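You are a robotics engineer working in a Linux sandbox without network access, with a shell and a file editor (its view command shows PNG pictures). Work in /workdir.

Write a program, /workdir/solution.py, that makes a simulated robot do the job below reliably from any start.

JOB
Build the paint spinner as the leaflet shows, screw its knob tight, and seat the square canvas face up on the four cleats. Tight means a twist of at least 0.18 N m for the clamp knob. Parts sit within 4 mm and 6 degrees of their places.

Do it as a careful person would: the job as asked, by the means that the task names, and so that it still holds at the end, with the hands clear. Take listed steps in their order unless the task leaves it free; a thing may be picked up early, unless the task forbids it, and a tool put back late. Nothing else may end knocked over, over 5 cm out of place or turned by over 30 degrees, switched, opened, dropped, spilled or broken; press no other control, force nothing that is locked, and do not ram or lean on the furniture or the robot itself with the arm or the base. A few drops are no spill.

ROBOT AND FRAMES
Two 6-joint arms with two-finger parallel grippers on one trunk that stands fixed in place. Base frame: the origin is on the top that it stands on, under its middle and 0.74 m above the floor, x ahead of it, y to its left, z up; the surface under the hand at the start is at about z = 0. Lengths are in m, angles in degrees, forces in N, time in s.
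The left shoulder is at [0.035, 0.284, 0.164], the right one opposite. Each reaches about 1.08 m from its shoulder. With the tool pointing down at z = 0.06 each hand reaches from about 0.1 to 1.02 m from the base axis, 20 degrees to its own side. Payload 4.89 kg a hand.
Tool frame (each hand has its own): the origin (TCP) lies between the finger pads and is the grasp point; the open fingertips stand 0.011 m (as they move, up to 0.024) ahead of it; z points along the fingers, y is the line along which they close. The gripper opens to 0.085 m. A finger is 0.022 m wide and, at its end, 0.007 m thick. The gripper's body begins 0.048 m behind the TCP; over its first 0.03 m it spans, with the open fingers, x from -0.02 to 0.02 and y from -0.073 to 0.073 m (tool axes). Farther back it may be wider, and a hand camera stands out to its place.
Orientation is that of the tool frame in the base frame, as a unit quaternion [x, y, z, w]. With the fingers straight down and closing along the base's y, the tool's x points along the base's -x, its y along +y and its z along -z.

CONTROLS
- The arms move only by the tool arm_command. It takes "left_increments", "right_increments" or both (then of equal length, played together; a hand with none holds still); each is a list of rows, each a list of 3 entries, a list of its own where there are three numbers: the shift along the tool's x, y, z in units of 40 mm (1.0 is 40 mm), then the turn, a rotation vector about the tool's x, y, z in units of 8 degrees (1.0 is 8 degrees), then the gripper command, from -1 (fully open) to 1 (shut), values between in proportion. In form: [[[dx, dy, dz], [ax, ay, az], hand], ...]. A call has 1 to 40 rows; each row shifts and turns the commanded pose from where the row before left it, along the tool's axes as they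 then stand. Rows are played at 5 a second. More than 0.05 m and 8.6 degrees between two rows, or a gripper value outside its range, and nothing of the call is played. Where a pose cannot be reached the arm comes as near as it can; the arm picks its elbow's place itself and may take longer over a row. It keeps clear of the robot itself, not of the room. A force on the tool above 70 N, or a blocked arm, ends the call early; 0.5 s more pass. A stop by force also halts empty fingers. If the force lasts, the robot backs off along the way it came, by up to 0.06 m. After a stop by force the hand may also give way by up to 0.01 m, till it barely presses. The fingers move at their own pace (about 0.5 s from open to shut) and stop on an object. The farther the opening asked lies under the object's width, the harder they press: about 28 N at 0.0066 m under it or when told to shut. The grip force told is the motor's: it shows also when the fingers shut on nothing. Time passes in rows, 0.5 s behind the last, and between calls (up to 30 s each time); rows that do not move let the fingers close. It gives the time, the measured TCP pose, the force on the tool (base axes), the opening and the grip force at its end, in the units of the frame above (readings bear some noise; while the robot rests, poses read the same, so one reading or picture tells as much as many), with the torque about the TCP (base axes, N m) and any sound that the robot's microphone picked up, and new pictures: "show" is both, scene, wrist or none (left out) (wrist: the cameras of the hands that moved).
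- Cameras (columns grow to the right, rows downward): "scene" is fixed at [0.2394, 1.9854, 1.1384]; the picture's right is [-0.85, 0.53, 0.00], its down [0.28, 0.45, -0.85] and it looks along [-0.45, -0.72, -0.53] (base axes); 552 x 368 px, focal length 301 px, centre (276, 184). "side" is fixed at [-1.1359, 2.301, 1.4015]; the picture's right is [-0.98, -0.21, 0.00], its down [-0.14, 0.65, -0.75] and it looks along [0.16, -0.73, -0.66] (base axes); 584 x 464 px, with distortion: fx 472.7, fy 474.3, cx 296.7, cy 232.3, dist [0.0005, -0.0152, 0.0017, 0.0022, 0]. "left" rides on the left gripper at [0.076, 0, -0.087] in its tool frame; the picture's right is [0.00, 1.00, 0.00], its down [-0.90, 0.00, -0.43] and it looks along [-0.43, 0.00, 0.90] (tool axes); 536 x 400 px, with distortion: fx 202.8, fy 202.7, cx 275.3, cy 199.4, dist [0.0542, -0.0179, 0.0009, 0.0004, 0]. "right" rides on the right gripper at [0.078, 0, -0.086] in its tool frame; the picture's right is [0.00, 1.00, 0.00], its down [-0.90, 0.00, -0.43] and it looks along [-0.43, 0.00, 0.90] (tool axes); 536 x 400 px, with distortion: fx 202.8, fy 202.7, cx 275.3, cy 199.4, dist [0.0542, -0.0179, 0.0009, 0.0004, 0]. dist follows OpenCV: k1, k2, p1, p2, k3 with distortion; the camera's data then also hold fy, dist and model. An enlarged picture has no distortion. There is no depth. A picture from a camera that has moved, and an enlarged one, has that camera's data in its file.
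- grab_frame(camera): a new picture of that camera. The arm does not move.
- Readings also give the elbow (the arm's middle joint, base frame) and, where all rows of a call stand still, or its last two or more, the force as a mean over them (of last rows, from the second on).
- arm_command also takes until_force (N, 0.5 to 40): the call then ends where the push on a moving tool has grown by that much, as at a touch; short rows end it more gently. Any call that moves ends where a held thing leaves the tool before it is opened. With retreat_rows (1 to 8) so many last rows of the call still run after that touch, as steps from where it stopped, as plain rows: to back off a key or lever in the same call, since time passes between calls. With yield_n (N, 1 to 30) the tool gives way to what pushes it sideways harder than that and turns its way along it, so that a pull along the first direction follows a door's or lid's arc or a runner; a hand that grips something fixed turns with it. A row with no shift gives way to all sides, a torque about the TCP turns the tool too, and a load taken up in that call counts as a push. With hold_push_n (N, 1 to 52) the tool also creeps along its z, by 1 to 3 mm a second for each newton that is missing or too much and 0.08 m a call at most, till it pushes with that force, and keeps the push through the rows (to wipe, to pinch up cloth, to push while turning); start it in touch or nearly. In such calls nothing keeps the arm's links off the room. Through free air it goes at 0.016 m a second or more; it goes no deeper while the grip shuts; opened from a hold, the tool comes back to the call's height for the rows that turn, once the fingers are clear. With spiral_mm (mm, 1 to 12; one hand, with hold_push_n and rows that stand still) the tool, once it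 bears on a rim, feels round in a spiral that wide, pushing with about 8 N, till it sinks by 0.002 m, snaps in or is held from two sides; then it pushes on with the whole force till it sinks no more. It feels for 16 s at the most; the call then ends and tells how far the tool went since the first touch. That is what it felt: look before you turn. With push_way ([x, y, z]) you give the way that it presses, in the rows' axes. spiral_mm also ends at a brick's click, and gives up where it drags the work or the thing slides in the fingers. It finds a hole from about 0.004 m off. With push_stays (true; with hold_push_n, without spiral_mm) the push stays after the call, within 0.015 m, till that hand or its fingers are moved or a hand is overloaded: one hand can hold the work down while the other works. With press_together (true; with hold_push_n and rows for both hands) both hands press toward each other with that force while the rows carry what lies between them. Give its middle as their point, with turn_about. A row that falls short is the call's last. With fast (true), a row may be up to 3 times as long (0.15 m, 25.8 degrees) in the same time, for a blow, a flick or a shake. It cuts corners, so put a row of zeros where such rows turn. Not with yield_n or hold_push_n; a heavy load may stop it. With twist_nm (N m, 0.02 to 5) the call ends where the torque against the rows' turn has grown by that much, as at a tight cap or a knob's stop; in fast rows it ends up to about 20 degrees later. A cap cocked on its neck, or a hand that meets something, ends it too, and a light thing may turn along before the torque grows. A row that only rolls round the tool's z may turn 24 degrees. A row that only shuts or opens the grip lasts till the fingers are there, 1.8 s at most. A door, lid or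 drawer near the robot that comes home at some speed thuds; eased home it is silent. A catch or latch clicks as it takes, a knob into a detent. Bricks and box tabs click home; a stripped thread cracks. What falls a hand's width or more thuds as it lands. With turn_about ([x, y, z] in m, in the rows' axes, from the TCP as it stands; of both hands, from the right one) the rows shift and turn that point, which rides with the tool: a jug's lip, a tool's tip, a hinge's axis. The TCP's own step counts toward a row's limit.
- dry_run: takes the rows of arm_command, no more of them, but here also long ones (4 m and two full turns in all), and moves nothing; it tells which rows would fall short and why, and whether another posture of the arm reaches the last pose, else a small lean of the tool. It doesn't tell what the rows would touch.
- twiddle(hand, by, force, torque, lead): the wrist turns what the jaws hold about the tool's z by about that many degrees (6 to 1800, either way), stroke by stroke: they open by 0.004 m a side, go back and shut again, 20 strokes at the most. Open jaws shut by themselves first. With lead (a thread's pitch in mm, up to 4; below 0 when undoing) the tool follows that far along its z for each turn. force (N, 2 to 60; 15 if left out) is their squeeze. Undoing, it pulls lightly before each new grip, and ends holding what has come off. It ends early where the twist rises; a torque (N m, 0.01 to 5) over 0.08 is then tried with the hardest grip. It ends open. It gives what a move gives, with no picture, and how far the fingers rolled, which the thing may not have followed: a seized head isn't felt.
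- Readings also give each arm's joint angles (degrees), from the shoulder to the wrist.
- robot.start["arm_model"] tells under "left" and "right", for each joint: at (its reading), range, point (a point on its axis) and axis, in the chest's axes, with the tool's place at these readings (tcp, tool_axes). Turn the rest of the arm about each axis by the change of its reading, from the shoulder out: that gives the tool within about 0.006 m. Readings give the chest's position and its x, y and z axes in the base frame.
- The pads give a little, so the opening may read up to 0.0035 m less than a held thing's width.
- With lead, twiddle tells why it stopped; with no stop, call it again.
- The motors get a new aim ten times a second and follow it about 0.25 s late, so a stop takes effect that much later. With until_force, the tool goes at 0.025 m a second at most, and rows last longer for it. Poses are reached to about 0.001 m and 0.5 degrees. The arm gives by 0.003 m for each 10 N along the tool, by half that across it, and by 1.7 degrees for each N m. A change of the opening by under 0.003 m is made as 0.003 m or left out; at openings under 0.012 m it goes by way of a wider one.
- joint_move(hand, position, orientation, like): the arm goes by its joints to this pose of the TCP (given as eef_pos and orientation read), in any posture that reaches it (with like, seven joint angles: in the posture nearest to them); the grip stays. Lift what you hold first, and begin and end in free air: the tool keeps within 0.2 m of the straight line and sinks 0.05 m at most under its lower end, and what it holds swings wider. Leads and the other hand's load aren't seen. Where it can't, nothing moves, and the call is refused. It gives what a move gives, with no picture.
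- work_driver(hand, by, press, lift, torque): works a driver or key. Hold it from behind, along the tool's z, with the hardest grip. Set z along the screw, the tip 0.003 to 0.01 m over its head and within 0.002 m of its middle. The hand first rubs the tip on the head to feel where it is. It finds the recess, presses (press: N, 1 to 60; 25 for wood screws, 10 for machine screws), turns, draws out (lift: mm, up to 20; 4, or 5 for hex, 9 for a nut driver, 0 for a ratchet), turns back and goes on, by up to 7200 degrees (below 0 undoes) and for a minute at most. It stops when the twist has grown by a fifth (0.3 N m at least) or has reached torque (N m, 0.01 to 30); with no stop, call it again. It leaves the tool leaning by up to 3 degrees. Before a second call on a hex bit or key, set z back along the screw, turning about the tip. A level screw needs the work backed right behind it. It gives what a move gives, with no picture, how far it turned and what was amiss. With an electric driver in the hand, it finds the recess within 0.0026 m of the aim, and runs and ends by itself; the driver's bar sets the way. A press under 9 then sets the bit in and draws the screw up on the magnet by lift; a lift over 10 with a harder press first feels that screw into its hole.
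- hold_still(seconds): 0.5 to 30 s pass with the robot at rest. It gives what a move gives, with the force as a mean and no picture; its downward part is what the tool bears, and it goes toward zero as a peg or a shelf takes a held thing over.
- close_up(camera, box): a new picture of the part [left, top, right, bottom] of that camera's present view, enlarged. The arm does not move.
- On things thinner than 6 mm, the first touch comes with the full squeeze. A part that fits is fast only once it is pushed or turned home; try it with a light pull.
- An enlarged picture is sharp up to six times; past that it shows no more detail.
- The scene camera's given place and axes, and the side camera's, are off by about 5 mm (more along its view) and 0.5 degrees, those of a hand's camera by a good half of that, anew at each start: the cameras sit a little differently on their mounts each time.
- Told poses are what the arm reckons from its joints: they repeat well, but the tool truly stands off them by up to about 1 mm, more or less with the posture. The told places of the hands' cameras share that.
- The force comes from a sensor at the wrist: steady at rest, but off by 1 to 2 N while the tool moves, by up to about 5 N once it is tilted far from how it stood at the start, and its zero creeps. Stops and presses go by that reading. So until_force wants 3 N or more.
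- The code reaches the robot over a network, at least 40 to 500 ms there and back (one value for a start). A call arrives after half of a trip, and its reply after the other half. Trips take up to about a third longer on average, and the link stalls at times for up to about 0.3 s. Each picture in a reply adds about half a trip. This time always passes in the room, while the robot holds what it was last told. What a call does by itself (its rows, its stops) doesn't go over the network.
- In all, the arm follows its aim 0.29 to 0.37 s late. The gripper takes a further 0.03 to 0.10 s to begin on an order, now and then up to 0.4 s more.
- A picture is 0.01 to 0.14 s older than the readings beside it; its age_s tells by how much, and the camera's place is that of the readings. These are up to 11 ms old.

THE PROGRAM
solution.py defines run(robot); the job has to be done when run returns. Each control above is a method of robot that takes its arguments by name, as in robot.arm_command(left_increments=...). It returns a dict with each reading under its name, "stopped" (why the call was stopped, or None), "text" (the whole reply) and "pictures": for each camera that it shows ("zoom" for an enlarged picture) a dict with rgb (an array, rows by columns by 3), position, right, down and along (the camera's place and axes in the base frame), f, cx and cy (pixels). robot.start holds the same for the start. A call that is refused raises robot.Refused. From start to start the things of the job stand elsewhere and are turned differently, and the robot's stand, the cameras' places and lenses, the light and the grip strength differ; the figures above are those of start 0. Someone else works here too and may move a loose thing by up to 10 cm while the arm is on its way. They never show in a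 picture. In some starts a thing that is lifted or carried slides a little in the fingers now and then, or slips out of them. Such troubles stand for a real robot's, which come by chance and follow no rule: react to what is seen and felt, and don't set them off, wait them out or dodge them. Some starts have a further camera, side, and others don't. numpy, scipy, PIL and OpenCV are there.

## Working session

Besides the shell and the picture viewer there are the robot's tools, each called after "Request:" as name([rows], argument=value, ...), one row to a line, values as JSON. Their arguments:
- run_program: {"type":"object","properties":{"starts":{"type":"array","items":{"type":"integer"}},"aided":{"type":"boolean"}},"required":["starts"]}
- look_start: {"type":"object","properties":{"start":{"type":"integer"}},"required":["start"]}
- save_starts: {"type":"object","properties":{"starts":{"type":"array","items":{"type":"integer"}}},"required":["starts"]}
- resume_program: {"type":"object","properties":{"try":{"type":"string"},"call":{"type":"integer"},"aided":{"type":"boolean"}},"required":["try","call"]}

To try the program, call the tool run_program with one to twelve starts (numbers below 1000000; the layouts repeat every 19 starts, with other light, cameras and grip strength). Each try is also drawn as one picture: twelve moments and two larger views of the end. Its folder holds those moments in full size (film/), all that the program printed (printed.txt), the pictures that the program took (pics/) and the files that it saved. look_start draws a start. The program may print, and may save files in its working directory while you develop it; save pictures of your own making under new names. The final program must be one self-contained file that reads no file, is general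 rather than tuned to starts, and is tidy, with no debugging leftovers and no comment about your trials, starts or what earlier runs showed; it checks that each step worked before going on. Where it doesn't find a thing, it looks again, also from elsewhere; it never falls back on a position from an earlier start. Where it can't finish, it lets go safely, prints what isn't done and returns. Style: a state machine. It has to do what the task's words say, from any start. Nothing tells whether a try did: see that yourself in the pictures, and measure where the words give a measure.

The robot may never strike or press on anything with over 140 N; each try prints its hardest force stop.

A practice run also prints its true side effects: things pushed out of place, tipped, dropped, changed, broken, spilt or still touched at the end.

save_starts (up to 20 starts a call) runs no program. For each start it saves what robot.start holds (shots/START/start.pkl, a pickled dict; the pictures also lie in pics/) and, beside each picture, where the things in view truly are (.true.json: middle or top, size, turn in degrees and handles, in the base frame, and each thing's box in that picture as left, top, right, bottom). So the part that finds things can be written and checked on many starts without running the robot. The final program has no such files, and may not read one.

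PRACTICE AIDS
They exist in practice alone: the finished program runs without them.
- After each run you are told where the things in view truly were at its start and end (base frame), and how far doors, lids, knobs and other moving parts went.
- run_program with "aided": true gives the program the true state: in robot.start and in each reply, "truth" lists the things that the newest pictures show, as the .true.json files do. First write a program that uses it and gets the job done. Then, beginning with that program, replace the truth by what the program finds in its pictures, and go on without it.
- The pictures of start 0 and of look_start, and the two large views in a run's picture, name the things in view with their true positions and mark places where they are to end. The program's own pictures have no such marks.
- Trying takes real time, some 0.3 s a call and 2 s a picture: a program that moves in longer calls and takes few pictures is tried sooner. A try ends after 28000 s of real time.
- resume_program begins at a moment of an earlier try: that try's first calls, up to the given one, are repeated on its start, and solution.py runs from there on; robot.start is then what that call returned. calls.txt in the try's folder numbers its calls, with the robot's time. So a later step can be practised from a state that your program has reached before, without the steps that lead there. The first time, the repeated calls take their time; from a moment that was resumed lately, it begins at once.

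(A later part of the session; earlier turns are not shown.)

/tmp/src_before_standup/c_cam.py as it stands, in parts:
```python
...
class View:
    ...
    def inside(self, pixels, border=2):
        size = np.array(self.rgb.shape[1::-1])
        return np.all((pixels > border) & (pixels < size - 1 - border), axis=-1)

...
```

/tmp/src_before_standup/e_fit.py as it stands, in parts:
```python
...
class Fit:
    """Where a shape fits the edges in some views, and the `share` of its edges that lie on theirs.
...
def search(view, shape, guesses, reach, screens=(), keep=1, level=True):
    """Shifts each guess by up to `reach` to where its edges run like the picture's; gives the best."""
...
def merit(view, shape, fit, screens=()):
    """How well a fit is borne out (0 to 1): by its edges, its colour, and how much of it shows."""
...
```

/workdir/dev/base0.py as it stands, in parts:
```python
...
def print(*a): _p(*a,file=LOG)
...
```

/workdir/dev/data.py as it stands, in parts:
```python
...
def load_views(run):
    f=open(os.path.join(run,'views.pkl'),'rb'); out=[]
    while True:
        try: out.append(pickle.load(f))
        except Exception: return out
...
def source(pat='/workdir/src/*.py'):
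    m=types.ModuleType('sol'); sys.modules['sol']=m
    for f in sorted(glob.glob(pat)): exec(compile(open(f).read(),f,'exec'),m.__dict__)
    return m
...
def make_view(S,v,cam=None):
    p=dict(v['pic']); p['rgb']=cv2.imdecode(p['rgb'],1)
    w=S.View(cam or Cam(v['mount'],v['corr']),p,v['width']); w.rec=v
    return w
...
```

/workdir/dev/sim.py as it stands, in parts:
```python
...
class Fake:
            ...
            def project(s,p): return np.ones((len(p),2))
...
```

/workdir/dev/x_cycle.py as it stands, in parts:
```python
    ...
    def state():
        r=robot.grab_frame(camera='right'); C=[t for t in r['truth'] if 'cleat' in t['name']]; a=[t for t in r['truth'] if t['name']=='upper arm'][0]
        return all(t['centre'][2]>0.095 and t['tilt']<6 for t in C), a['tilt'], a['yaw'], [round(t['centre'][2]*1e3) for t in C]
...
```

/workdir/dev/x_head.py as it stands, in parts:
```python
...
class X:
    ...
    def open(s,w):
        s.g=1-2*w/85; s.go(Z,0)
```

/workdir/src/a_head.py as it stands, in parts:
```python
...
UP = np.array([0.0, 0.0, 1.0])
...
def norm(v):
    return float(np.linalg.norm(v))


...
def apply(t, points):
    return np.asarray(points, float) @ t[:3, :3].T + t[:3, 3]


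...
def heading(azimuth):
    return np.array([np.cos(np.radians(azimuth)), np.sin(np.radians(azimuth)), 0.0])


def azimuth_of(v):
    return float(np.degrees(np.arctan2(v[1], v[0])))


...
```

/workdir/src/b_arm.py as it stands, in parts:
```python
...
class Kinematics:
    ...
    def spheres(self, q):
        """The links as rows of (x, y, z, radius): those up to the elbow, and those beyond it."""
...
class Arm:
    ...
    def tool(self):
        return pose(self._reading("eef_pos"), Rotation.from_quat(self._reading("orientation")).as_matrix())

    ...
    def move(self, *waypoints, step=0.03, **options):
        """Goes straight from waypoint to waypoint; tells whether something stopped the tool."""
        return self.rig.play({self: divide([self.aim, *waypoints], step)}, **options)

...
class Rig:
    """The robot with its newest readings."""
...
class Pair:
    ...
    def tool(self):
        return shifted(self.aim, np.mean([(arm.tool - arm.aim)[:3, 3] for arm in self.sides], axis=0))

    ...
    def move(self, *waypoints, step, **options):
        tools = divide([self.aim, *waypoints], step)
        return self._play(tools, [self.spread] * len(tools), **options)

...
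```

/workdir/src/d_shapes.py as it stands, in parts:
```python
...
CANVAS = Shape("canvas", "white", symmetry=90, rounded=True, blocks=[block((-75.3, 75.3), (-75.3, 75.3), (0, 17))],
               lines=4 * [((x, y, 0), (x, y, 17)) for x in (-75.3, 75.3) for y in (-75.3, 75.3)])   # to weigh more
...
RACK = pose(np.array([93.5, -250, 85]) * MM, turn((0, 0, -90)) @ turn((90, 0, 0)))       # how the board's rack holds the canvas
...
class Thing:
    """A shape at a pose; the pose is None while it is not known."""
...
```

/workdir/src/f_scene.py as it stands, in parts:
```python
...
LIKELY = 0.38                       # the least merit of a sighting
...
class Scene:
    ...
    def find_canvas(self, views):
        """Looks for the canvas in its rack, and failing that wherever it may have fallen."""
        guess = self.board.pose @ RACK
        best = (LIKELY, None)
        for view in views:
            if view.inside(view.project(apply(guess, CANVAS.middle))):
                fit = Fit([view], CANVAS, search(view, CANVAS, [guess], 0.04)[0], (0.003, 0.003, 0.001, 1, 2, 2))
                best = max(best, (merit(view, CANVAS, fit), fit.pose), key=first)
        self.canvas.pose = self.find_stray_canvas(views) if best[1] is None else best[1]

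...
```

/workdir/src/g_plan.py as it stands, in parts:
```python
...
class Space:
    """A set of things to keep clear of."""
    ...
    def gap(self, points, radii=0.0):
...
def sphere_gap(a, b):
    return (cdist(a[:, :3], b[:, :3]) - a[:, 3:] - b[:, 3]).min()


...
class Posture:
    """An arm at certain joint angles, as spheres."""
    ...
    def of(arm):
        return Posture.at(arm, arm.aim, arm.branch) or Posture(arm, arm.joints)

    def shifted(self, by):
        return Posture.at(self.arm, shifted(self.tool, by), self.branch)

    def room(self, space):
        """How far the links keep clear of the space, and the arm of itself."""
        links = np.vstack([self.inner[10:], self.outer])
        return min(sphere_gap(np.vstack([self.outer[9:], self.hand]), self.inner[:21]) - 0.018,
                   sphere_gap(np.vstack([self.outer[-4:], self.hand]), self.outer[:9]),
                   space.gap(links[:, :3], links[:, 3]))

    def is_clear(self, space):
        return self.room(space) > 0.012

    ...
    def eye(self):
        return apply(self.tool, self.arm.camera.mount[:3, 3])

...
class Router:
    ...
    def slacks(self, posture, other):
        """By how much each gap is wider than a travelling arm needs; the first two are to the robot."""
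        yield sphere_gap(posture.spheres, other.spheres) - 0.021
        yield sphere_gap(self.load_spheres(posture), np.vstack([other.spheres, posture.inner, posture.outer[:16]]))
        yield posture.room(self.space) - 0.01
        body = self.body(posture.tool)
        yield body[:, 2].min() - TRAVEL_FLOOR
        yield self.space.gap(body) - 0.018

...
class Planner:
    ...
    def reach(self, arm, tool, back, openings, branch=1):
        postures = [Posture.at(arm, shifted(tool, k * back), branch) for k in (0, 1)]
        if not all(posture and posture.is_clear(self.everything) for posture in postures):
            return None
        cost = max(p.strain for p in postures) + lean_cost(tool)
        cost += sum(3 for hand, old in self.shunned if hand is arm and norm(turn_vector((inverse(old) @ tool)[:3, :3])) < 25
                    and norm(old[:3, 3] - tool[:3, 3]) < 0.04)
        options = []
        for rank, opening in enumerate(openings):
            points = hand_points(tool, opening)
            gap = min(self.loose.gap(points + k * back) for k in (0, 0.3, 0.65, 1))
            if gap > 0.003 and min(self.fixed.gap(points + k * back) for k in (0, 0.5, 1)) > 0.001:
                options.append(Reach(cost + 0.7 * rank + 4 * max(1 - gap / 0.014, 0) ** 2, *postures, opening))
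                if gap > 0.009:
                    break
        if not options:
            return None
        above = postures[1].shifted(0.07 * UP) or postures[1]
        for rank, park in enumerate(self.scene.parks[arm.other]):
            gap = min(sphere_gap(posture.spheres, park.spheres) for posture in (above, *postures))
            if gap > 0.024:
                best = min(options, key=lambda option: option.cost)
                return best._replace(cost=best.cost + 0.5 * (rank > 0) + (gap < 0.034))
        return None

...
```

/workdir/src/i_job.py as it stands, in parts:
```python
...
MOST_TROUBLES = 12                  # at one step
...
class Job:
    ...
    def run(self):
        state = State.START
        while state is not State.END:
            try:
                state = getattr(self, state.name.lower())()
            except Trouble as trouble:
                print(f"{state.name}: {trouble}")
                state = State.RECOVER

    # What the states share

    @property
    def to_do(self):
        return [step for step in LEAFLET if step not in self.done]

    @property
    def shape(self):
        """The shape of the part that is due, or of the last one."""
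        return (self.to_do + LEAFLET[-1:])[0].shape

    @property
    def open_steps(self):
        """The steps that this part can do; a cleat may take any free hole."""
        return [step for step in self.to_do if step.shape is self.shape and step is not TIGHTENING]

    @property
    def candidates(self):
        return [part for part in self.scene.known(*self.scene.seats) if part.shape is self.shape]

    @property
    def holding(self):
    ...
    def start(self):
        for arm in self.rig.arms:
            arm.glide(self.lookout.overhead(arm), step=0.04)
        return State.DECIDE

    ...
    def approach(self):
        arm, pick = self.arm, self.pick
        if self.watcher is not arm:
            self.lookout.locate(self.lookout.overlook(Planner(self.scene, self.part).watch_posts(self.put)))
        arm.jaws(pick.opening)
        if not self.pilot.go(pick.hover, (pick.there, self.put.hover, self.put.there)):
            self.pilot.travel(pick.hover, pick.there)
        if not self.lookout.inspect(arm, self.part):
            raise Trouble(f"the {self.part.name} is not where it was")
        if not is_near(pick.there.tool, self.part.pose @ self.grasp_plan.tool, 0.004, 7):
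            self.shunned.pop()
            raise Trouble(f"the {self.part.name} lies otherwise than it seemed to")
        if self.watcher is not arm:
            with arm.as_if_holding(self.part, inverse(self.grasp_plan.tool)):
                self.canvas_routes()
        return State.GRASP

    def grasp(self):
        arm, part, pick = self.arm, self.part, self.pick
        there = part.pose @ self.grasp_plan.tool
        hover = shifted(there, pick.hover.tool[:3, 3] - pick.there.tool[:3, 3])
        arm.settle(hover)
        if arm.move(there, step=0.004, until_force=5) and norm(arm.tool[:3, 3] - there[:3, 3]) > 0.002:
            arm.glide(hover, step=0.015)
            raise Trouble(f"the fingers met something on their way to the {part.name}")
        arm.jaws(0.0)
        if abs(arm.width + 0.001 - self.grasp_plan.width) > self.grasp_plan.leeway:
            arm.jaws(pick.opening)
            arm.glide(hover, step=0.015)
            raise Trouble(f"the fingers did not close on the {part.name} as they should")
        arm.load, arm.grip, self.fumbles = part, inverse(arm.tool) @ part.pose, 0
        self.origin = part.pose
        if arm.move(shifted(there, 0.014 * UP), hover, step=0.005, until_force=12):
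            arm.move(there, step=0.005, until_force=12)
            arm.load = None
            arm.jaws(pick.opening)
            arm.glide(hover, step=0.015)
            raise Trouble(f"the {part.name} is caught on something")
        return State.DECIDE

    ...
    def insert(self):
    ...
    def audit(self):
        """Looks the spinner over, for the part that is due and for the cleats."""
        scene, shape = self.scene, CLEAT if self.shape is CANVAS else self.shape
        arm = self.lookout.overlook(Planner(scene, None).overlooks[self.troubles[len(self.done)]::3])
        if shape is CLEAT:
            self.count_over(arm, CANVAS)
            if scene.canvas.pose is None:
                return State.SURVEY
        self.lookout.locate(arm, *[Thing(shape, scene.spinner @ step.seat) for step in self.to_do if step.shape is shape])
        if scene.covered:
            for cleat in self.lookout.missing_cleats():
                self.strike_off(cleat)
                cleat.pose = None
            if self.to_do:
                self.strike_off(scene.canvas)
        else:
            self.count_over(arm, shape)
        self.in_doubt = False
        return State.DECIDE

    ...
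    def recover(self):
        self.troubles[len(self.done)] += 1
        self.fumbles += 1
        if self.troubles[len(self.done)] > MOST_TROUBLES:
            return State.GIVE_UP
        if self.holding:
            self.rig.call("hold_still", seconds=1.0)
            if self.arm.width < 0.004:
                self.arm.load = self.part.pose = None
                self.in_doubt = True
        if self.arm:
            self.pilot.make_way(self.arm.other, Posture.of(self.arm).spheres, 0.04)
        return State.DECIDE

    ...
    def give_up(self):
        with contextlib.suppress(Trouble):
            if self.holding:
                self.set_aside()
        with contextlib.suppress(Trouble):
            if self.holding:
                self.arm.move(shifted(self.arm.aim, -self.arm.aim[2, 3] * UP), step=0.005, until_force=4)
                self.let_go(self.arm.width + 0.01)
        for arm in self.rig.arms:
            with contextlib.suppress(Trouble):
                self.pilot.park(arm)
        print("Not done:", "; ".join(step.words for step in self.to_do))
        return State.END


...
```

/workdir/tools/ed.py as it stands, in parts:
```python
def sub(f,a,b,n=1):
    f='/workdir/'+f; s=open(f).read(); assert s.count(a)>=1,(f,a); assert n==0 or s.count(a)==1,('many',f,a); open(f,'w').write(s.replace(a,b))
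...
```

```bash
cd /workdir && sed -n 1,48p runs/069_start47/log.txt | cut -c1-260; grep -n "robot's body" runs/042_start28/log.txt runs/029_start9/log.txt | cut -c1-300; sed -n 1,60p dev/sim.py
```

```text
START bearing #0 t0 cpu1
CALIBRATE bearing #2 t4 cpu1
    calibrate v13 sh 0.99  foot [401.9  75.6  37.1] t0 y0 | err [-0.1  0.6  0.1] t0 y-179.0 
    calibrate v19 sh 0.99  foot [402.4  75.2  37. ] t0 y0 | err [0.4 0.2 0. ] t0 y-179.0 
SURVEY bearing #47 t90 cpu4
     [('bearing', ([173, 421, 14], 0)), ('hub', ([204, 95, 39], 0)), ('lower arm', ([294, 330, 15], 0)), ('upper arm', ([392, 344, 15], 0)), ('washer', ([196, -116, 19], 0)), ('knob', ([106, 86, 8], 0)), ('cleat', ([286, -33, 33], 0)), ('cleat', ([325, -292, 3
PLAN bearing #47 t90 cpu19
    plan right detour cost 8.7+2.4 lean 40/40 w 31 [63. 69. 30. 78. 55. 56.] [ 44.  23. 111.  96.  75.  18.]
APPROACH bearing #47 t90 cpu21
  #50 arm_com right {} [0.1827, 0.419, 0.0691] F [-1.0, 0.2, 1.9] w 0.0493  ["right hand out of reach, approached as far as the arm can: row 26 (row 26: the arm would meet the robot's body; short by 0.004 m and 2.0 degrees)"]
TROUBLE approach a pose is out of reach
RECOVER bearing #50 t119 cpu21
PLAN bearing #50 t119 cpu21
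    plan right detour cost 8.8+2.6 lean 40/40 w 31 [  63.   69.   30.   78.   55. -124.] [  33.   14.  128.  115.   59. -135.]
APPROACH bearing #50 t119 cpu23
  #52 arm_com right {} [0.181, 0.4217, 0.0824] F [-1.0, 0.3, 2.6] w 0.0493  ["right hand out of reach, approached as far as the arm can: row 39 (row 39: the arm would meet the robot's body; short by 0.015 m and 0.0 degrees)"]
TROUBLE approach a pose is out of reach
RECOVER bearing #52 t131 cpu23
PLAN bearing #52 t131 cpu23
    plan right detour cost 11.7+2.4 lean 40/40 w 31 [63. 69. 30. 78. 55. 56.] [ 44.  23. 111.  96.  75.  18.]
APPROACH bearing #52 t131 cpu25
  #55 arm_com right {} [0.185, 0.4173, 0.0789] F [-0.7, 0.0, 2.2] w 0.0493  ["right hand out of reach, approached as far as the arm can: row 4 (row 4: the arm would meet the robot's body; short by 0.012 m and 5.0 degrees)"]
TROUBLE approach a pose is out of reach
RECOVER bearing #55 t145 cpu25
PLAN bearing #55 t145 cpu25
    plan right detour cost 11.8+2.6 lean 40/40 w 31 [  63.   69.   30.   78.   55. -124.] [  33.   14.  128.  115.   59. -135.]
APPROACH bearing #55 t145 cpu27
    inspect v21 sh 0.78 False bearing None 
TROUBLE approach the bearing is not where it was
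RECOVER bearing #59 t156 cpu27
SURVEY bearing #59 t156 cpu27
  #61 arm_com right {} [0.1814, 0.4203, 0.0712] F [-0.8, 0.3, 2.0] w 0.0493  ["right hand out of reach, approached as far as the arm can: row 2 (row 2: the arm would meet the robot's body; short by 0.017 m and 0.0 degrees)"]
TROUBLE survey a pose is out of reach
RECOVER bearing #61 t160 cpu27
SURVEY bearing #61 t160 cpu27
     [('bearing', ([244, 407, 14], 0)), ('hub', ([203, 95, 39], 0)), ('lower arm', ([295, 330, 15], 0)), ('upper arm', ([393, 344, 15], 0)), ('washer', ([196, -116, 19], 0)), ('knob', ([106, 86, 8], 0)), ('cleat', ([325, -292, 33], 0)), ('cleat', ([286, -33, 3
PLAN bearing #83 t205 cpu37
    plan left  cost 3.4+1.0 lean 20/19 w 31 [-28. -20. 153. 115.  99. -24.] [ 24.  18. 111. 111.  81.  25.]
APPROACH bearing #83 t205 cpu38
    inspect v30 sh 0.83 True bearing [244.2 407.   14. ] t0 y-0 | err [-0.8 -0.  -0. ] t0 y-105.0 
GRASP bearing #86 t220 cpu38
  #90 arm_com left {'until_force': 5} [0.247, 0.4066, 0.0365] F [-0.7, -0.4, 0.7] w 0.0493  
  #92 arm_com left {'until_force': 12} [0.2471, 0.4066, 0.0707] F [-0.6, -0.8, -0.4] w 0.0296  
CARRY bearing #92 t233 cpu38
    gauge v31 sh 0.87  bearing [245.9 407.1  48.5] t8 y0 | err [-1.1  0.1  0.5] t0 y-111.0 d [-1.5  0.2 -0.9] r [-0.1 -8.4 -0.1] w 29.6
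INSERT bearing #94 t237 cpu38
    locate v32 sh 0.80  foot [401.7  75.4  37. ] t0 y0 | err [-0.3  0.4  0. ] t0 y-179.0 
    gauge v33 sh 0.83  bearing [403.   75.4 106.7] t6 y0 | err [-0.   0.4 -0.3] t8 y-111.0 d [-0.2 -0.1  0.3] r [0.1 6.  0. ] w 29.6
runs/042_start28/log.txt:13:  #55 arm_com left {'until_force': 12} [0.1846, 0.421, 0.036] F [1.4, 1.3, -2.0] w 0.0296  ["left hand out of reach, approached as far as the arm can: row 2 (row 2: the arm would meet the robot's body; short by 0.005 m and 0.0 degrees)"]
runs/042_start28/log.txt:19:  #58 arm_com left {} [0.1846, 0.4209, 0.036] F [1.2, 1.4, -2.1] w 0.0296  ["left hand out of reach, approached as far as the arm can: row 2 (row 2: the arm would meet the robot's body; short by 0.015 m and 0.0 degrees)"]
runs/042_start28/log.txt:25:  #61 arm_com left {} [0.1846, 0.4209, 0.036] F [1.5, 1.7, -2.2] w 0.0296  ["left hand out of reach, approached as far as the arm can: row 2 (row 2: the arm would meet the robot's body; short by 0.019 m and 0.0 degrees)"]
runs/029_start9/log.txt:13:  #56 arm_com right {'until_force': 12} [0.1818, 0.4202, 0.0388] F [0.7, -1.4, -2.1] w 0.0296  ["right hand out of reach, approached as far as the arm can: row 2 (row 2: the arm would meet the robot's body; short by 0.005 m and 0.0 degrees)"]
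runs/029_start9/log.txt:19:  #59 arm_com right {} [0.1818, 0.4202, 0.0388] F [0.6, -1.4, -2.2] w 0.0296  ["right hand out of reach, approached as far as the arm can: row 2 (row 2: the arm would meet the robot's body; short by 0.025 m and 0.0 degrees)"]
"""Offline kinematic run of the state machine with perfect perception. python3 dev/sim.py 0-18 | 100-140 [-v]"""
import sys,time,traceback; sys.path.insert(0,'/workdir/dev')
from show import *
from scipy.spatial.transform import Rotation
S=source(); cv2.setNumThreads(1)
FOUND=pickle.load(open('/workdir/dev/found.pkl','rb'))
def set_board(sc,B): sc.board.pose=sc.leaflets.pose=B; sc.room.pose=S.upright(B[:3,3])
def split(F): return (F[0],F[1:]) if abs(F[0][2,3])<1e-4 and abs(F[1][2,3]-0.009)<2e-3 else (F[-1],F[:-1])
def layout(n):
    if n<19: return split(FOUND[n])
    rng=np.random.default_rng(n); sc=S.Scene(); B=S.upright((rng.uniform(.30,.356),rng.uniform(-.07,.066),0),rng.normal(0,.5)); set_board(sc,B)
    sc.canvas.pose=B@S.RACK
    bases=[S.Thing(S.Shape('b',bulk=[S.lathe([(78,0),(78,100)])]),S.pose((.06,y,0))) for y in(-.42,.42)]
    pegs=S.Thing(S.Shape('p',bulk=S.BOARD.solids[1:]),B)
    for k,p in enumerate(sc.parts[:11]):
        for t in range(500):
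            b,P=split(FOUND[rng.integers(19)]); j=rng.integers(7,11) if k>=7 else k
            m=S.apply(B@S.inverse(b)@P[j],p.shape.middle)+np.r_[rng.normal(0,.025,2),0]*(p is not sc.washer)
            Q=S.turn((0,0,90+rng.normal(0,10) if 'arm' in p.name else rng.uniform(0,360)))
            if k>=7 and rng.random()<.09: Q=Q@S.turn((0,80,0))
            off=sc.off_board(m)
            if p is sc.hub and -.006<off<.045 and rng.random()<.6: Q=Q@S.turn((0,60,0))@S.turn((0,0,rng.uniform(0,90)))
            elif p.shape in(S.BEARING,S.KNOB) and 0<off<.013: Q=S.turn((0,-17,0))
            elif p is sc.hub and -.002<off<.016 or k>=7 and abs(off)<.005: continue
            p.pose=sc.resting(p.shape,Q,m); sk=S.apply(p.pose,p.shape.skin)
            if p is sc.washer or S.Space(sc.known(p)+bases+[pegs,sc.mast,sc.leaflets]).gap(sk)>.008 and S.norm((m-S.apply(B,S.WASHER_STAND))[:2])>.045: break
    return B,[p.pose for p in sc.parts]
class Fake:
    class Refused(Exception): pass
    def __init__(s,n):
        s.start=pickle.load(open('/workdir/shots/%d/start.pkl'%(n%19),'rb')); s.r=dict(s.start); s.hits={}; s.n=0; s.state=''
    def bind(s,job): s.job=job; s.aim={a.name:a.tool for a in job.rig.arms}
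    def put(s,a,T,q):
        s.r[a.name+'_eef_pos']=T[:3,3].copy(); s.r[a.name+'_orientation']=Rotation.from_matrix(T[:3,:3]).as_quat(); s.r[a.name+'_joint angles']=np.insert(q,2,0); s.aim[a.name]=T
        job=s.job; p=S.Posture(a,q); H=S.hand_points(T,s.r[a.name+'_width']); L=np.vstack([p.inner[10:],p.outer])
        g={'hand':s.space.gap(H),'link':s.space.gap(L[:,:3],L[:,3]),'arm':S.sphere_gap(p.spheres,S.Posture(a.other,a.other.joints).spheres)-.015,
           'self':S.sphere_gap(np.vstack([p.outer[9:],p.hand]),p.inner[:21])-.02}
        if a.load and s.state=='carry': g['load']=s.space.gap(S.apply(T@a.grip,a.load.shape.skin))
        for k,v in g.items():
            key=(s.state,job.to_do[0].shape.name if job.to_do else '',k)
            if v<-.0006 and key[::2]!=('set_aside','hand'): s.hits[key]=min(s.hits.get(key,0),round(v*1e3))
    def reply(s,text='',stopped=None):
        s.n+=1; s.r['time_s']+=0.8; return dict(s.r,text=text,stopped=stopped)
    def arm_command(s,left_increments=None,right_increments=None,**k):
        a=s.job.rig.arms[left_increments is None]; T=s.aim[a.name]; q=a.joints; s.space=S.Space(s.job.scene.obstacles(s.job.part,a.load))
        for d,w,g in left_increments or right_increments:
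            assert S.norm(d)*.04<=.0501 and S.norm(w)*8<=8.6
            T=T@S.pose(np.array(d)*.04,S.turn(np.array(w)*8)); q2=a.model.solve(T,1 if q[4]>0 else -1,0.0); s.r['time_s']+=.2
            if q2 is None or np.abs(q2-q).max()>60: return s.reply('out of reach')
            q=q2; o=(1-g)/2*.085; s.r[a.name+'_width']=o if o>.002 or s.state not in('grasp',) and not a.load else s.job.grasp_plan.width; s.put(a,T,q)
        return s.reply()
    def joint_move(s,hand,position,orientation,like):
        a=getattr(s.job.rig,hand); s.space=S.Space(s.job.scene.obstacles(s.job.part)); s.state in('carry','finish','audit','hoist','set_aside') or s.hits.update({(s.state,'','joint_move'):0})
        s.put(a,S.pose(position,Rotation.from_quat(orientation).as_matrix()),np.array(like)[list(S.JOINTS)]); return s.reply()
    def hold_still(s,seconds): return s.reply()
    def twiddle(s,**k): return s.reply('','torque asked for')
def simulate(n,verbose=False,hook=None):
    B,P=layout(n); robot=Fake(n); job=S.Job(robot); robot.bind(job); sc=job.scene; out=[]; t0=time.process_time(); true=dict(zip(sc.parts,P))
    S.print=lambda *a: out.append((job.to_do[0].shape.name+' ' if job.to_do else '')+' '.join(map(str,a)))
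    for a in job.rig.arms: a.camera.look_wide=lambda: None
```

```bash
cd /workdir && sed -n 6,50p runs/042_start28/log.txt | cut -c1-250; ls -d runs/*_start9 runs/*_start28 runs/*_start47
```

```text
     [('bearing', ([173, 422, 14], 0)), ('hub', ([203, 95, 39], 0)), ('lower arm', ([295, 330, 15], 0)), ('upper arm', ([393, 344, 15], 0)), ('washer', ([195, -115, 19], 0)), ('knob', ([106, 86, 8], 0)), ('cleat', ([285, -33, 33], 0)), ('cleat', ([32
PLAN bearing #47 t82 cpu20
    plan left  cost 7.0+3.3 lean 50/49 w 31 [-26.  -1. 147.  99. 109. -17.] [ 38.  39.  83.  74. 106. -14.]
APPROACH bearing #47 t82 cpu22
    inspect v20 sh 0.87 True bearing [173.8 421.3  14. ] t0 y0 | err [-0.2  0.3  0. ] t0 y-111.0 
GRASP bearing #51 t111 cpu22
  #53 arm_com left {'until_force': 5} [0.1846, 0.421, 0.0341] F [1.1, 0.9, -1.6] w 0.0492  
  #55 arm_com left {'until_force': 12} [0.1846, 0.421, 0.036] F [1.4, 1.3, -2.0] w 0.0296  ["left hand out of reach, approached as far as the arm can: row 2 (row 2: the arm would meet the robot's body; short by 0.005 m and 0.0 degrees)"]
TROUBLE grasp the left arm cannot reach its pose
RECOVER bearing #55 t119 cpu22
  #56 hold_st right {'seconds': 1.0} [0.3635, -0.4137, 0.5236] F [-0.4, -0.2, -0.1] w 0.0852  
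CARRY bearing #56 t120 cpu22
    gauge v21 sh 0.89  bearing [173.9 420.8  16.3] t0 y0 | err [-0.1 -0.2  0.3] t0 y-111.0 d [ 0.2 -0.5 -0.5] r [0.1 0.1 0.1] w 29.6
  #58 arm_com left {} [0.1846, 0.4209, 0.036] F [1.2, 1.4, -2.1] w 0.0296  ["left hand out of reach, approached as far as the arm can: row 2 (row 2: the arm would meet the robot's body; short by 0.015 m and 0.0 degrees)"]
TROUBLE carry the left arm cannot reach its pose
RECOVER bearing #58 t122 cpu22
  #59 hold_st right {'seconds': 1.0} [0.3635, -0.4137, 0.5236] F [-0.4, -0.1, -0.2] w 0.0852  
CARRY bearing #59 t124 cpu22
    gauge v22 sh 0.89  bearing [173.9 420.8  16.3] t0 y0 | err [-0.1 -0.2  0.3] t0 y-111.0 d [-0.  0.  0.] r [0.1 0.1 0.1] w 29.6
  #61 arm_com left {} [0.1846, 0.4209, 0.036] F [1.5, 1.7, -2.2] w 0.0296  ["left hand out of reach, approached as far as the arm can: row 2 (row 2: the arm would meet the robot's body; short by 0.019 m and 0.0 degrees)"]
TROUBLE carry the left arm cannot reach its pose
RECOVER bearing #61 t126 cpu22
  #62 hold_st right {'seconds': 1.0} [0.3635, -0.4137, 0.5236] F [-0.2, -0.1, 0.0] w 0.0852  
SET_ASIDE bearing #62 t127 cpu22
  #64 arm_com left {'until_force': 4} [0.3655, -0.0472, 0.0341] F [1.0, 0.6, -4.0] w 0.0296 TOUCH 
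RECOVER bearing #66 t145 cpu23
PLAN bearing #66 t145 cpu23
    plan right  cost 0.3+0.0 lean 0/0 w 31 [  35.   14.  126.  140.   90. -135.] [ 42.  25. 104. 129.  90.  18.]
APPROACH bearing #66 t145 cpu23
    inspect v23 sh 0.80 True bearing [356.7 -54.9  14. ] t0 y40 | err [-0.3  0.1  0. ] t0 y-72.0 
GRASP bearing #70 t160 cpu24
  #73 arm_com right {'until_force': 5} [0.3574, -0.0552, 0.0344] F [-0.2, -0.1, 0.1] w 0.0492  
  #75 arm_com right {'until_force': 12} [0.357, -0.0556, 0.0725] F [0.0, -0.6, -0.8] w 0.0296  
CARRY bearing #75 t171 cpu24
    gauge v24 sh 0.87  bearing [356.5 -56.   52. ] t1 y40 | err [-0.5  0.   0. ] t0 y-78.0 d [0.2 0.7 0.2] r [ 0.1 -0.9  0. ] w 29.6
INSERT bearing #77 t178 cpu24
    locate v25 sh 0.70  foot [401.9  74.8  37. ] t0 y0 | err [-0.1 -0.2 -0. ] t0 y-179.0 
    gauge v26 sh 0.84  bearing [402.2  73.2 107.6] t0 y-105 | err [ 0.2  0.2 -0.4] t1 y136.0 d [ 1.  -0.6 -0. ] r [-0.3 -0.  -0. ] w 29.6
  #83 arm_com right {'until_force': 9, 'yield_n': 1.5} [0.4019, 0.0749, 0.0595] F [0.9, -0.4, 0.3] w 0.0296  
CHECK bearing #85 t191 cpu24
    locate v27 sh 0.74  foot [401.8  74.6  37. ] t0 y0 | err [-0.2 -0.4 -0. ] t0 y-179.0 
    is_seated v28 sh 0.93 True bearing [401.1  74.1  38.5] t0 y-0 | err [-0.9 -0.9  0.5] t0 y137.0 
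PLAN hub #87 t191 cpu24
    plan right  cost 0.0+0.1 lean 0/0 w 58 [ 60.  19. 116. 135.  90.  12.] [ 42.  23. 103. 126.  90.  42.]
APPROACH hub #87 t191 cpu25
runs/013_start9
runs/027_start9
runs/028_start9
runs/029_start9
runs/032_start9
runs/042_start28
runs/069_start47
```

```bash
cd /workdir && export OMP_NUM_THREADS=1 OPENBLAS_NUM_THREADS=1 && cat > /tmp/q.py <<'E'
import sys; sys.path.insert(0,'/workdir/dev')
from show import *
S=source()
def events(r):
    f=open(f'/workdir/runs/{r}/events.pkl','rb'); L=[]
    while True:
        try: L.append(pickle.load(f))
        except EOFError: return L
class R:
    class Refused(Exception): pass
for r,calls in (('069_start47',(50,52,55,59,61)),('042_start28',(55,58)),('029_start9',(56,59)),('069_start54',(405,))):
    rb=R(); rb.start=pickle.load(open(f'/workdir/runs/{r}/start.pkl','rb')); rig=S.Rig(rb)
    for e in events(r):
        if e['kind']=='RECOVER' and e['call'] in calls:
            P={a.name:S.Posture(a,e['before']['arms'][a.name]['q']) for a in rig.arms}
            print(r,e['call'],{k:p.q.round().tolist() for k,p in P.items()})
            for k,p in P.items():
                for k2,p2 in P.items():
                    sp=np.vstack([p.outer,p.hand]); D=S.cdist(sp[:,:3],p2.inner[:5,:3])-sp[:,3:]-p2.inner[:5,3]
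                    i,j=np.unravel_index(D.argmin(),D.shape)
                    if D.min()<.08: print('   ',k,'to base of',k2,'gap %.0f'%(D.min()*1e3),i-len(p.outer),j,(sp[i]*1e3).round())
                g=S.Space([S.Thing(S.MAST,np.eye(4))]).gap(p.spheres[:,:3],p.spheres[:,3])
                if g<.03: print('   mast',k,g)
            D=S.cdist(P['left'].spheres[:,:3],P['right'].spheres[:,:3])-P['left'].spheres[:,3:]-P['right'].spheres[:,3]; i,j=np.unravel_index(D.argmin(),D.shape)
            print('    arm-arm %.0f'%(D.min()*1e3),i,j,(P['left'].spheres[i]*1e3).round(),(P['right'].spheres[j]*1e3).round())
E
python3 /tmp/q.py
```

```text
069_start47 50 {'left': [10.0, -22.0, 80.0, 58.0, 90.0, -15.0], 'right': [63.0, 67.0, 29.0, 75.0, 55.0, 55.0]}
    right to base of left gap 29 6 4 [182. 417. 197.  26.]
   mast right 0.023634266590162677
    arm-arm 29 4 57 [ 60. 420. 184.  68.] [182. 417. 197.  26.]
069_start47 52 {'left': [10.0, -22.0, 80.0, 58.0, 90.0, -15.0], 'right': [63.0, 68.0, 25.0, 72.0, 55.0, -124.0]}
    right to base of left gap 27 3 2 [181. 392.  82.  30.]
   mast right 0.022755060191689026
    arm-arm 27 2 54 [ 60. 420.  92.  68.] [181. 392.  82.  30.]
069_start47 55 {'left': [10.0, -22.0, 80.0, 58.0, 90.0, -15.0], 'right': [62.0, 67.0, 29.0, 73.0, 53.0, 49.0]}
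    right to base of left gap 28 3 2 [183. 447.  82.  30.]
   mast right 0.02772486219882931
    arm-arm 28 2 54 [ 60. 420.  92.  68.] [183. 447.  82.  30.]
069_start47 59 {'left': [10.0, -22.0, 80.0, 58.0, 90.0, -15.0], 'right': [63.0, 68.0, 27.0, 74.0, 55.0, -122.0]}
    right to base of left gap 29 3 2 [182. 391.  69.  30.]
   mast right 0.023323214765349647
    arm-arm 29 2 54 [ 60. 420.  92.  68.] [182. 391.  69.  30.]
069_start47 61 {'left': [10.0, -22.0, 80.0, 58.0, 90.0, -15.0], 'right': [63.0, 67.0, 28.0, 74.0, 56.0, -122.0]}
    right to base of left gap 28 3 2 [181. 391.  72.  30.]
   mast right 0.022626098888615227
    arm-arm 28 2 54 [ 60. 420.  92.  68.] [181. 391.  72.  30.]
042_start28 55 {'left': [-26.0, -1.0, 147.0, 99.0, 109.0, -17.0], 'right': [-25.0, -22.0, 80.0, 58.0, 90.0, -15.0]}
    left to base of left gap 30 3 1 [184. 451.  36.  30.]
    arm-arm 374 24 24 [123. 273. 589.  64.] [ -19. -207.  557.   64.]
042_start28 58 {'left': [-26.0, -1.0, 147.0, 99.0, 109.0, -17.0], 'right': [-25.0, -22.0, 80.0, 58.0, 90.0, -15.0]}
    left to base of left gap 30 3 1 [184. 451.  36.  30.]
    arm-arm 374 24 24 [123. 273. 589.  64.] [ -19. -207.  557.   64.]
029_start9 56 {'left': [10.0, -22.0, 80.0, 58.0, 90.0, -15.0], 'right': [63.0, 67.0, 34.0, 81.0, 54.0, 58.0]}
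    right to base of left gap 27 0 1 [181. 390.  39.  30.]
   mast right 0.024825343867738346
    arm-arm 27 1 51 [ 60. 420.  46.  68.] [181. 390.  39.  30.]
029_start9 59 {'left': [10.0, -22.0, 80.0, 58.0, 90.0, -15.0], 'right': [63.0, 67.0, 34.0, 81.0, 54.0, 58.0]}
    right to base of left gap 27 0 1 [181. 390.  39.  30.]
   mast right 0.024825343867738346
    arm-arm 27 1 51 [ 60. 420.  46.  68.] [181. 390.  39.  30.]
069_start54 405 {'left': [-75.0, -22.0, 80.0, 58.0, 90.0, -15.0], 'right': [73.0, 11.0, 93.0, 76.0, 134.0, 121.0]}
    arm-arm 29 23 45 [122. 238. 558.  64.] [ 78. 160. 455.  43.]
```

```bash
cd /workdir && export OMP_NUM_THREADS=1 OPENBLAS_NUM_THREADS=1 && cp -r src /tmp/src_069 && cat > /tmp/e.py <<'E'
from ed import *
sub('src/g_plan.py','''    def is_clear(self, space):
''','''    @property
    def base_slack(self):
        """By how much the hand is farther from both arms' bases than the robot insists on."""
        return min(sphere_gap(self.hand, self.inner[:5] * (1, side, 1, 1)) for side in (1, -1)) - 0.035

    def lifted(self, height):
        """The tool's pose so much higher, and drawn away from an arm's base if it is too near one."""
        base = self.arm.model.base * (1, self.arm.model.side * np.sign(self.tool[1, 3]), 1)
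        return shifted(self.tool, height * UP + max(-self.base_slack, 0) * heading(azimuth_of(self.tool[:3, 3] - base)))

    def is_clear(self, space):
''')
sub('src/g_plan.py','''        yield posture.room(self.space) - 0.01
''','''        yield posture.base_slack
        yield posture.room(self.space) - 0.01
''')
sub('src/g_plan.py','''        if not all(posture and posture.is_clear(self.everything) for posture in postures):
            return None
''','''        if not all(posture and posture.is_clear(self.everything) for posture in postures) or postures[1].base_slack < 0:
            return None
''')
sub('src/i_job.py','''arm.move(shifted(there, 0.014 * UP), hover, step=0.005''','''arm.move(Posture.of(arm).lifted(0.014), hover, step=0.005''')
sub('src/i_job.py','''self.grasp_plan.tool, 0.004, 7):''','''self.grasp_plan.tool, 0.004, 7 + min(2 * self.setbacks, 6)):''')
sub('src/i_job.py','''    @property
    def holding(self):''','''    @property
    def setbacks(self):
        return self.troubles[len(self.done)]

    @property
    def holding(self):''')
sub('src/i_job.py','''overlooks[self.troubles[len(self.done)]::3]''','''overlooks[self.setbacks::3]''')
sub('src/i_job.py','''        if self.troubles[len(self.done)] > MOST_TROUBLES:''','''        if self.setbacks > MOST_TROUBLES:''')
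E
PYTHONPATH=tools python3 /tmp/e.py && cat dev/show.py | head -50; cat dev/t_stray.py | head -30
```

```text
"""python3 dev/show.py RUN kinds|v1,v2 [cols width] -> /tmp/m.png with fitted outlines"""
import sys; sys.path.insert(0,'/workdir/dev')
from data import *
def events(run):
    f=open(os.path.join(run,'events.pkl'),'rb'); out=[]
    while True:
        try: out.append(pickle.load(f))
        except Exception: return out
def scene_of(S,sn):
    sc=S.Scene()
    if sn['board'] is not None: sc.board.pose=sc.leaflets.pose=sn['board']; sc.room.pose=S.upright(sn['board'][:3,3])
    for p,T in zip(sc.parts,sn['poses']): p.pose=T
    sc.seats={sc.parts[k]:s for k,s in sn['seats'].items()}; sc.spinner=sn['spinner']
    return sc
def rundir(r): return glob.glob('/workdir/runs/%03d_start%s'%(int(r.split('_')[0]),r.split('_')[1]))[0]
if __name__=='__main__':
    S=source(); ims=[]; cols,w=4,400
    for a in sys.argv[1:]:
        if ':' not in a: cols,w=map(int,a.split('x')); continue
        run,sel=a.split(':'); sel=sel.split(','); R=load_views(rundir(run))
        for e in events(rundir(run)):
            if 'v0' not in e or e['kind']=='sweep' and 'sweep' not in sel and not any(x.isdigit() for x in sel): continue
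            for i in range(e['v0'],e['v1']) or [e['v1']-1]:
                if e['kind'] in sel or str(i) in sel:
                    v=make_view(S,R[i]); im=bgr(v); sc=scene_of(S,e['after']); s0=scene_of(S,e['before'])
                    P=[sc.parts.index(p) for p in sc.seats] if e['kind']=='locate' else [e['part']] if e['part'] is not None else []
                    for k in P:
                        if sc.parts[k].pose is not None: draw_outline(S,im,v,sc.parts[k].shape,sc.parts[k].pose)
                        elif s0.parts[k].pose is not None: draw_outline(S,im,v,sc.parts[k].shape,s0.parts[k].pose,(255,0,255))
                    ims.append(label(im,'%s v%d %s %.2f'%(run,i,e['kind'],e['share'])))
    cv2.imwrite('/tmp/m.png',mont(ims,cols,w))
import sys,time; sys.path.insert(0,'/workdir/dev')
from show import *
S=source(); ims=[]
for a in sys.argv[1:]:
    run,k=a.split(':'); R=load_views(rundir(run)); e=[e for e in events(rundir(run)) if e['kind']=='sweep' and e['v0']>=int(k)][0]
    V=[make_view(S,R[i]) for i in range(e['v0'],e['v1'])]; sc=scene_of(S,e['before']); sc.canvas.pose=None; t=time.time(); sc.find_canvas(V)
    T=[t for v in V for t in v.rec['truth'] if t['name']=='square canvas'][0]; P=sc.canvas.pose
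    print(a,len(V),'%.1fs'%(time.time()-t),T['centre'],T['tilt'],T['yaw'],'->',None if P is None else (((sc.canvas.middle-T['centre'])*1e3).round(1),round(S.tilt_of(P),1),round(S.yaw_of(P)),round(S.Fit(V,S.CANVAS,P,(1e-4,)*3+(.1,)*3,sc.known(sc.canvas)).share,2),round(S.Fit(V,S.FRAME,P,(1e-3,)*3+(0,)*3,sc.known(sc.canvas)).share,2)))
    v=min(V,key=lambda v:S.norm(v.project(np.array(T['centre']))-np.array(v.rgb.shape[1::-1])/2)); im=bgr(v)
    if P is not None: draw_outline(S,im,v,S.CANVAS,P); draw_outline(S,im,v,S.FRAME,P,(255,0,0))
    ims.append(label(im,a))
cv2.imwrite('/tmp/m.png',mont(ims,min(3,len(ims)),440))
```

```bash
cd /workdir && export OMP_NUM_THREADS=1 OPENBLAS_NUM_THREADS=1 && diff -r /tmp/src_069 src | grep -c '^>' && cat > dev/t_rack.py <<'E'
import sys,time; sys.path.insert(0,'/workdir/dev')
from show import *
S=source()
for run in sorted(glob.glob('/workdir/runs/069_*')+glob.glob('/workdir/runs/054_*')):
    if not os.path.isdir(run): continue
    R=load_views(run); out=[]; board=[e['before']['board'] for e in events(run) if e['before']['board'] is not None][0]
    for e in events(run):
        if e['kind']!='sweep': continue
        V=[make_view(S,R[i]) for i in range(e['v0'],e['v1'])]; guess=board@S.RACK; m=[]
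        for view in V:
            if view.inside(view.project(S.apply(guess,S.CANVAS.middle))):
                fit=S.Fit([view],S.CANVAS,S.search(view,S.CANVAS,[guess],0.04)[0],(0.003,0.003,0.001,1,2,2)); m.append(round(S.merit(view,S.CANVAS,fit),2))
        T=[t for v in V for t in v.rec['truth'] if t['name']=='square canvas']
        out.append(('IN' if T and S.norm(T[0]['centre']-S.apply(guess,S.CANVAS.middle))<.03 else 'OUT',[float(x) for x in sorted(m)[::-1][:3]]))
    print(run[-11:],out[:1]+[o for o in out[1:] if o[0]=='OUT' or o[1][0]<.6])
E
python3 dev/t_rack.py
```

```text
20
054_start31 [('IN', [0.97, 0.91])]
054_start32 [('IN', [0.89, 0.82, 0.79]), ('OUT', [0.03, 0.0, 0.0]), ('OUT', [0.01, 0.0, 0.0]), ('OUT', [0.05, 0.0, 0.0]), ('OUT', [0.03, 0.0]), ('OUT', [0.03, 0.0, 0.0]), ('OUT', [0.01, 0.0, 0.0]), ('OUT', [0.04, 0.0, 0.0]), ('OUT', [0.02, 0.0, 0.0]), ('OUT', [0.05, 0.0, 0.0]), ('OUT', [0.02, 0.0]), ('OUT', [0.04, 0.0, 0.0]), ('OUT', [0.01, 0.0]), ('OUT', [0.05, 0.0, 0.0]), ('OUT', [0.02, 0.0]), ('OUT', [0.03, 0.0, 0.0]), ('OUT', [0.01, 0.0]), ('OUT', [0.05, 0.0, 0.0]), ('OUT', [0.02, 0.0]), ('OUT', [0.05, 0.0, 0.0]), ('OUT', [0.01, 0.0, 0.0]), ('OUT', [0.04, 0.0, 0.0]), ('OUT', [0.01, 0.0]), ('OUT', [0.05, 0.0, 0.0]), ('OUT', [0.01, 0.0])]
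054_start33 [('IN', [0.97, 0.87])]
054_start34 [('IN', [0.83, 0.72])]
054_start35 [('IN', [0.94, 0.88])]
054_start36 [('IN', [0.97, 0.87])]
054_start37 [('IN', [0.98, 0.88])]
054_start38 [('IN', [0.89, 0.85])]
054_start39 [('IN', [0.93, 0.81])]
054_start40 [('IN', [0.93, 0.92, 0.75])]
054_start41 [('IN', [0.92, 0.81])]
054_start42 [('IN', [0.98, 0.92])]
069_start43 [('IN', [0.92, 0.73])]
069_start44 [('IN', [0.97, 0.92])]
069_start45 [('IN', [0.89, 0.85])]
069_start46 [('IN', [0.97, 0.94, 0.71])]
069_start47 [('IN', [0.96, 0.76]), ('OUT', [])]
069_start48 [('IN', [0.9, 0.84])]
069_start49 [('IN', [0.84, 0.81]), ('OUT', [0.38, 0.22])]
069_start50 [('IN', [0.98, 0.91])]
069_start51 [('IN', [0.94, 0.89, 0.77])]
069_start52 [('IN', [0.98, 0.84])]
069_start53 [('IN', [0.97, 0.79])]
069_start54 [('IN', [0.87, 0.83])]
```

```bash
cd /workdir && cat > /tmp/e.py <<'E'
from ed import *
sub('src/f_scene.py','''        guess = self.board.pose @ RACK
        best = (LIKELY, None)
''','''        guess, best = self.board.pose @ RACK, (0.6, None)
''')
sub('src/i_job.py','''            except Trouble as trouble:
                print(f"{state.name}: {trouble}")
''','''            except Exception as trouble:    # whatever went wrong, the job must end with the hands empty and clear
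                print(f"{state.name}: {trouble if isinstance(trouble, Trouble) else repr(trouble)}")
''')
s=open('src/i_job.py').read().replace('contextlib.suppress(Trouble)','contextlib.suppress(Exception)'); open('src/i_job.py','w').write(s)
E
PYTHONPATH=tools python3 /tmp/e.py; cat src/*.py | awk 'length>120' | wc -l; awk 'length>120{print FILENAME":"FNR": "$0}' src/*.py
```

```text
27
src/b_arm.py:235:     HAND = pose(rotation=turn((0, -10, 0))) @ pose((0.011, 0, -fingertip_reach(0)))    # as seen from its fingertips' inner edge
src/b_arm.py:242:         return {arm: tool @ upright((0, side * spread / 2, 0), 90 * side) @ self.HAND for arm, side in self.sides.items()}
src/d_shapes.py:169: RACK = pose(np.array([93.5, -250, 85]) * MM, turn((0, 0, -90)) @ turn((90, 0, 0)))       # how the board's rack holds the canvas
src/d_shapes.py:177: MAST = Shape("camera mast", bulk=[lathe([(48, 0), (48, 45), (35, 95)], sides=12), block((-75, 88), (-32, 32), (90, 135)),
src/e_fit.py:70:                 change -= np.linalg.solve(slopes.T * weights @ slopes + np.eye(6), slopes.T @ (weights * misses) + change)
src/f_scene.py:131:         wood = cv2.morphologyEx(cv2.morphologyEx(wood, cv2.MORPH_CLOSE, np.ones((3, 3))), cv2.MORPH_OPEN, np.ones((9, 9)))
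src/f_scene.py:245:             taken = any(part.distance([thing.middle])[0] < 0.004 for part in self.known() + [Thing(BUSHES, self.board.pose)])
src/f_scene.py:268:         others = np.vstack(pegs + [apply(thing.pose, thing.shape.skin) for thing in self.known(part) + self.strays])[:, :2]
src/f_scene.py:271:         places = [self.resting(part.shape, turn((0, 0, yaw)) @ attitude, spot) for spot in spots for yaw in range(0, 360, 20)]
src/f_scene.py:285:             return sum(np.exp(-cdist(ends[:, :2], apply(part.pose, part.shape.skin)[:, :2]).min() / 0.025) for part in parts)
src/f_scene.py:288:         return min(range(0, 180, 5), key=lambda yaw: abs(wrap(yaw - 45, 90)) / 2000 + crowding(yaw, self.known(*earlier))
src/g_plan.py:7: HAND_SPHERES = np.array([(0, side * y, z, r) for side in (-1, 1) for y, z, r in ((30, 0, 30), (38, -40, 38), (33, -80, 42))]
src/g_plan.py:27:         self.low, self.high = (np.array([bound(apply(place, solid.corners), 0) for solid, place in solids]).reshape(-1, 3)
src/g_plan.py:36:                 gap = min(gap, ((points[near] @ self.planes[k][:, :3].T + self.planes[k][:, 3]).max(1) - radii[near]).min())
src/g_plan.py:171:             if all(allows(Posture(self.arm, angles[k])) for k in sorted(range(1, len(angles) - 1), key=lambda k: k % 3)):
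src/g_plan.py:206: ARM_HOLDS = [Hold(22, 6, 1.8, SHALLOW[:3], cost, side * x) for side in (-1, 1) for x, cost in ((43, 0), (58, 1), (79, 3))]
src/g_plan.py:234:         return [grasp_at(0.065 * heading(bar) + 0.005 * UP, side * heading(bar), turn(pitch * heading(bar)) @ UP, 0, 0.02, 0)
src/g_plan.py:309:         cost += sum(3 for hand, old in self.shunned if hand is arm and norm(turn_vector((inverse(old) @ tool)[:3, :3])) < 25
src/g_plan.py:389:                 and sphere_gap(post.sight(self.scene.top, 0.07)[:-2], busy) > 0 and sphere_gap(post.spheres, busy) > 0.03]
src/g_plan.py:413:         """Ways for one hand to come down over the knob while the other straddles an end of the cross, the best first."""
src/g_plan.py:421:                 end = spinner @ upright(0.107 * heading(azimuth) + 0.072 * UP, azimuth) @ pose(rotation=turn((lean, 0, 0)))
src/g_plan.py:436:         fit = all(posture and posture.is_clear(self.everything) and self.everything.gap(hand_points(posture.tool, 0)) > 0.002
src/h_pilot.py:21:             for singular, steps in itertools.groupby(zip(route, route[1:]), lambda step: min(abs(p.q[4]) for p in step) < 10):
src/i_job.py:135:         return [shifted(place, 0.002 * UP) for attitude in attitudes for place in self.scene.spare_places(part, attitude)]
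src/i_job.py:291:                 arm.move(shifted(arm.aim, (put.there.tool[2, 3] - 0.006 - arm.aim[2, 3]) * UP), step=0.003, until_force=4)
src/i_job.py:431:         """Takes a canvas that lies face up between both hands: off the spinner if it is on it, and else onto the cleats."""
src/i_job.py:475:         self.lookout.locate(arm, *[Thing(shape, scene.spinner @ step.seat) for step in self.to_do if step.shape is shape])
```

```bash
cd /workdir && export OMP_NUM_THREADS=1 OPENBLAS_NUM_THREADS=1 && (timeout 550 python3 dev/sim.py 0-18 2>&1 | cut -c1-220 | tail -22)
```

```text
0 ok t650 cpu19 ['detour cleat'] 
5 ok t634 cpu16 ['detour cleat'] 
10 ok t598 cpu17 ['detour cleat'] 
14 ok t651 cpu29 ['canvas APPROACH: there is no free way to the spinner for both hands x2'] 
clean 15 of 19 time,cpu [612.2667  16.4   ]
```

```bash
cd /workdir && sed -n 62,74p src/e_fit.py && sed -n 166,179p src/d_shapes.py
```

```text
            found = [edge_planes(view, shape, self.pose, screens, span) for view in views]
            points, planes, sureness = (np.concatenate(column) for column in zip(*found))
            points = apply(inverse(self.pose), points)
            for _ in range(4):
                placed = apply(self.pose, points)
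                misses = (placed * planes[:, :3]).sum(1) + planes[:, 3]
                weights = sureness / (1 + (3 * misses / span) ** 2) * 400 / finest ** 2 / max(len(points), 100)
                slopes = np.c_[planes[:, :3], np.cross(placed - apply(self.pose, shape.middle), planes[:, :3])] @ scale
                change -= np.linalg.solve(slopes.T * weights @ slopes + np.eye(6), slopes.T @ (weights * misses) + change)
                shift, spin = np.split(scale @ change, 2)
                self.pose = pose(pivot + shift, turn(np.degrees(spin))) @ shifted(guess, -pivot)
        self.count = len(points)
        self.share = float(np.sum(np.minimum(3 * sureness, 1) * np.exp(-(misses / finest) ** 2)) / max(len(points), 30))

BOARD_SIZE = np.array([330, 820, 9]) * MM
WASHER_STAND = np.array([-110, -180, 17]) * MM
RACK = pose(np.array([93.5, -250, 85]) * MM, turn((0, 0, -90)) @ turn((90, 0, 0)))       # how the board's rack holds the canvas
BUSHES = Shape("bushes", bulk=[lathe([(12.5, 9), (12.5, 21)], (-30, y), 8) for y in (-170, -225, -280, -335)])
BOARD = Shape("board", blocks=[block((-165, 165), (-410, 410), (0, 9))], bulk=BUSHES.solids
              + [lathe([(6, 9), (6, 34)], (-100, 290), 8), lathe([(11, 9), (11, 17), (3, 28)], (-110, -180), 8)]
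              + [block((x, x + 8), (-300, -200), (9, 34)) for x in (67.5, 94.5)])
LEAFLETS = Shape("leaflets", bulk=[prism([(168, 0), (168, 8), (345, 270), (385, 270), (385, 0)], (-275, 760), axis=1)])
ROOM = Shape("room", bulk=[block((-450, 400), (-800, 900), (-500, 0)), block((375, 900), (-1500, 1500), (0, 1500)),
                           block((-1200, 900), (-1300, -745), (0, 1500))])
MAST = Shape("camera mast", bulk=[lathe([(48, 0), (48, 45), (35, 95)], sides=12), block((-75, 88), (-32, 32), (90, 135)),
                                  prism([(-22, 100), (28, 100), (-90, 950), (-150, 950)], (-24, 24), axis=1)])
```

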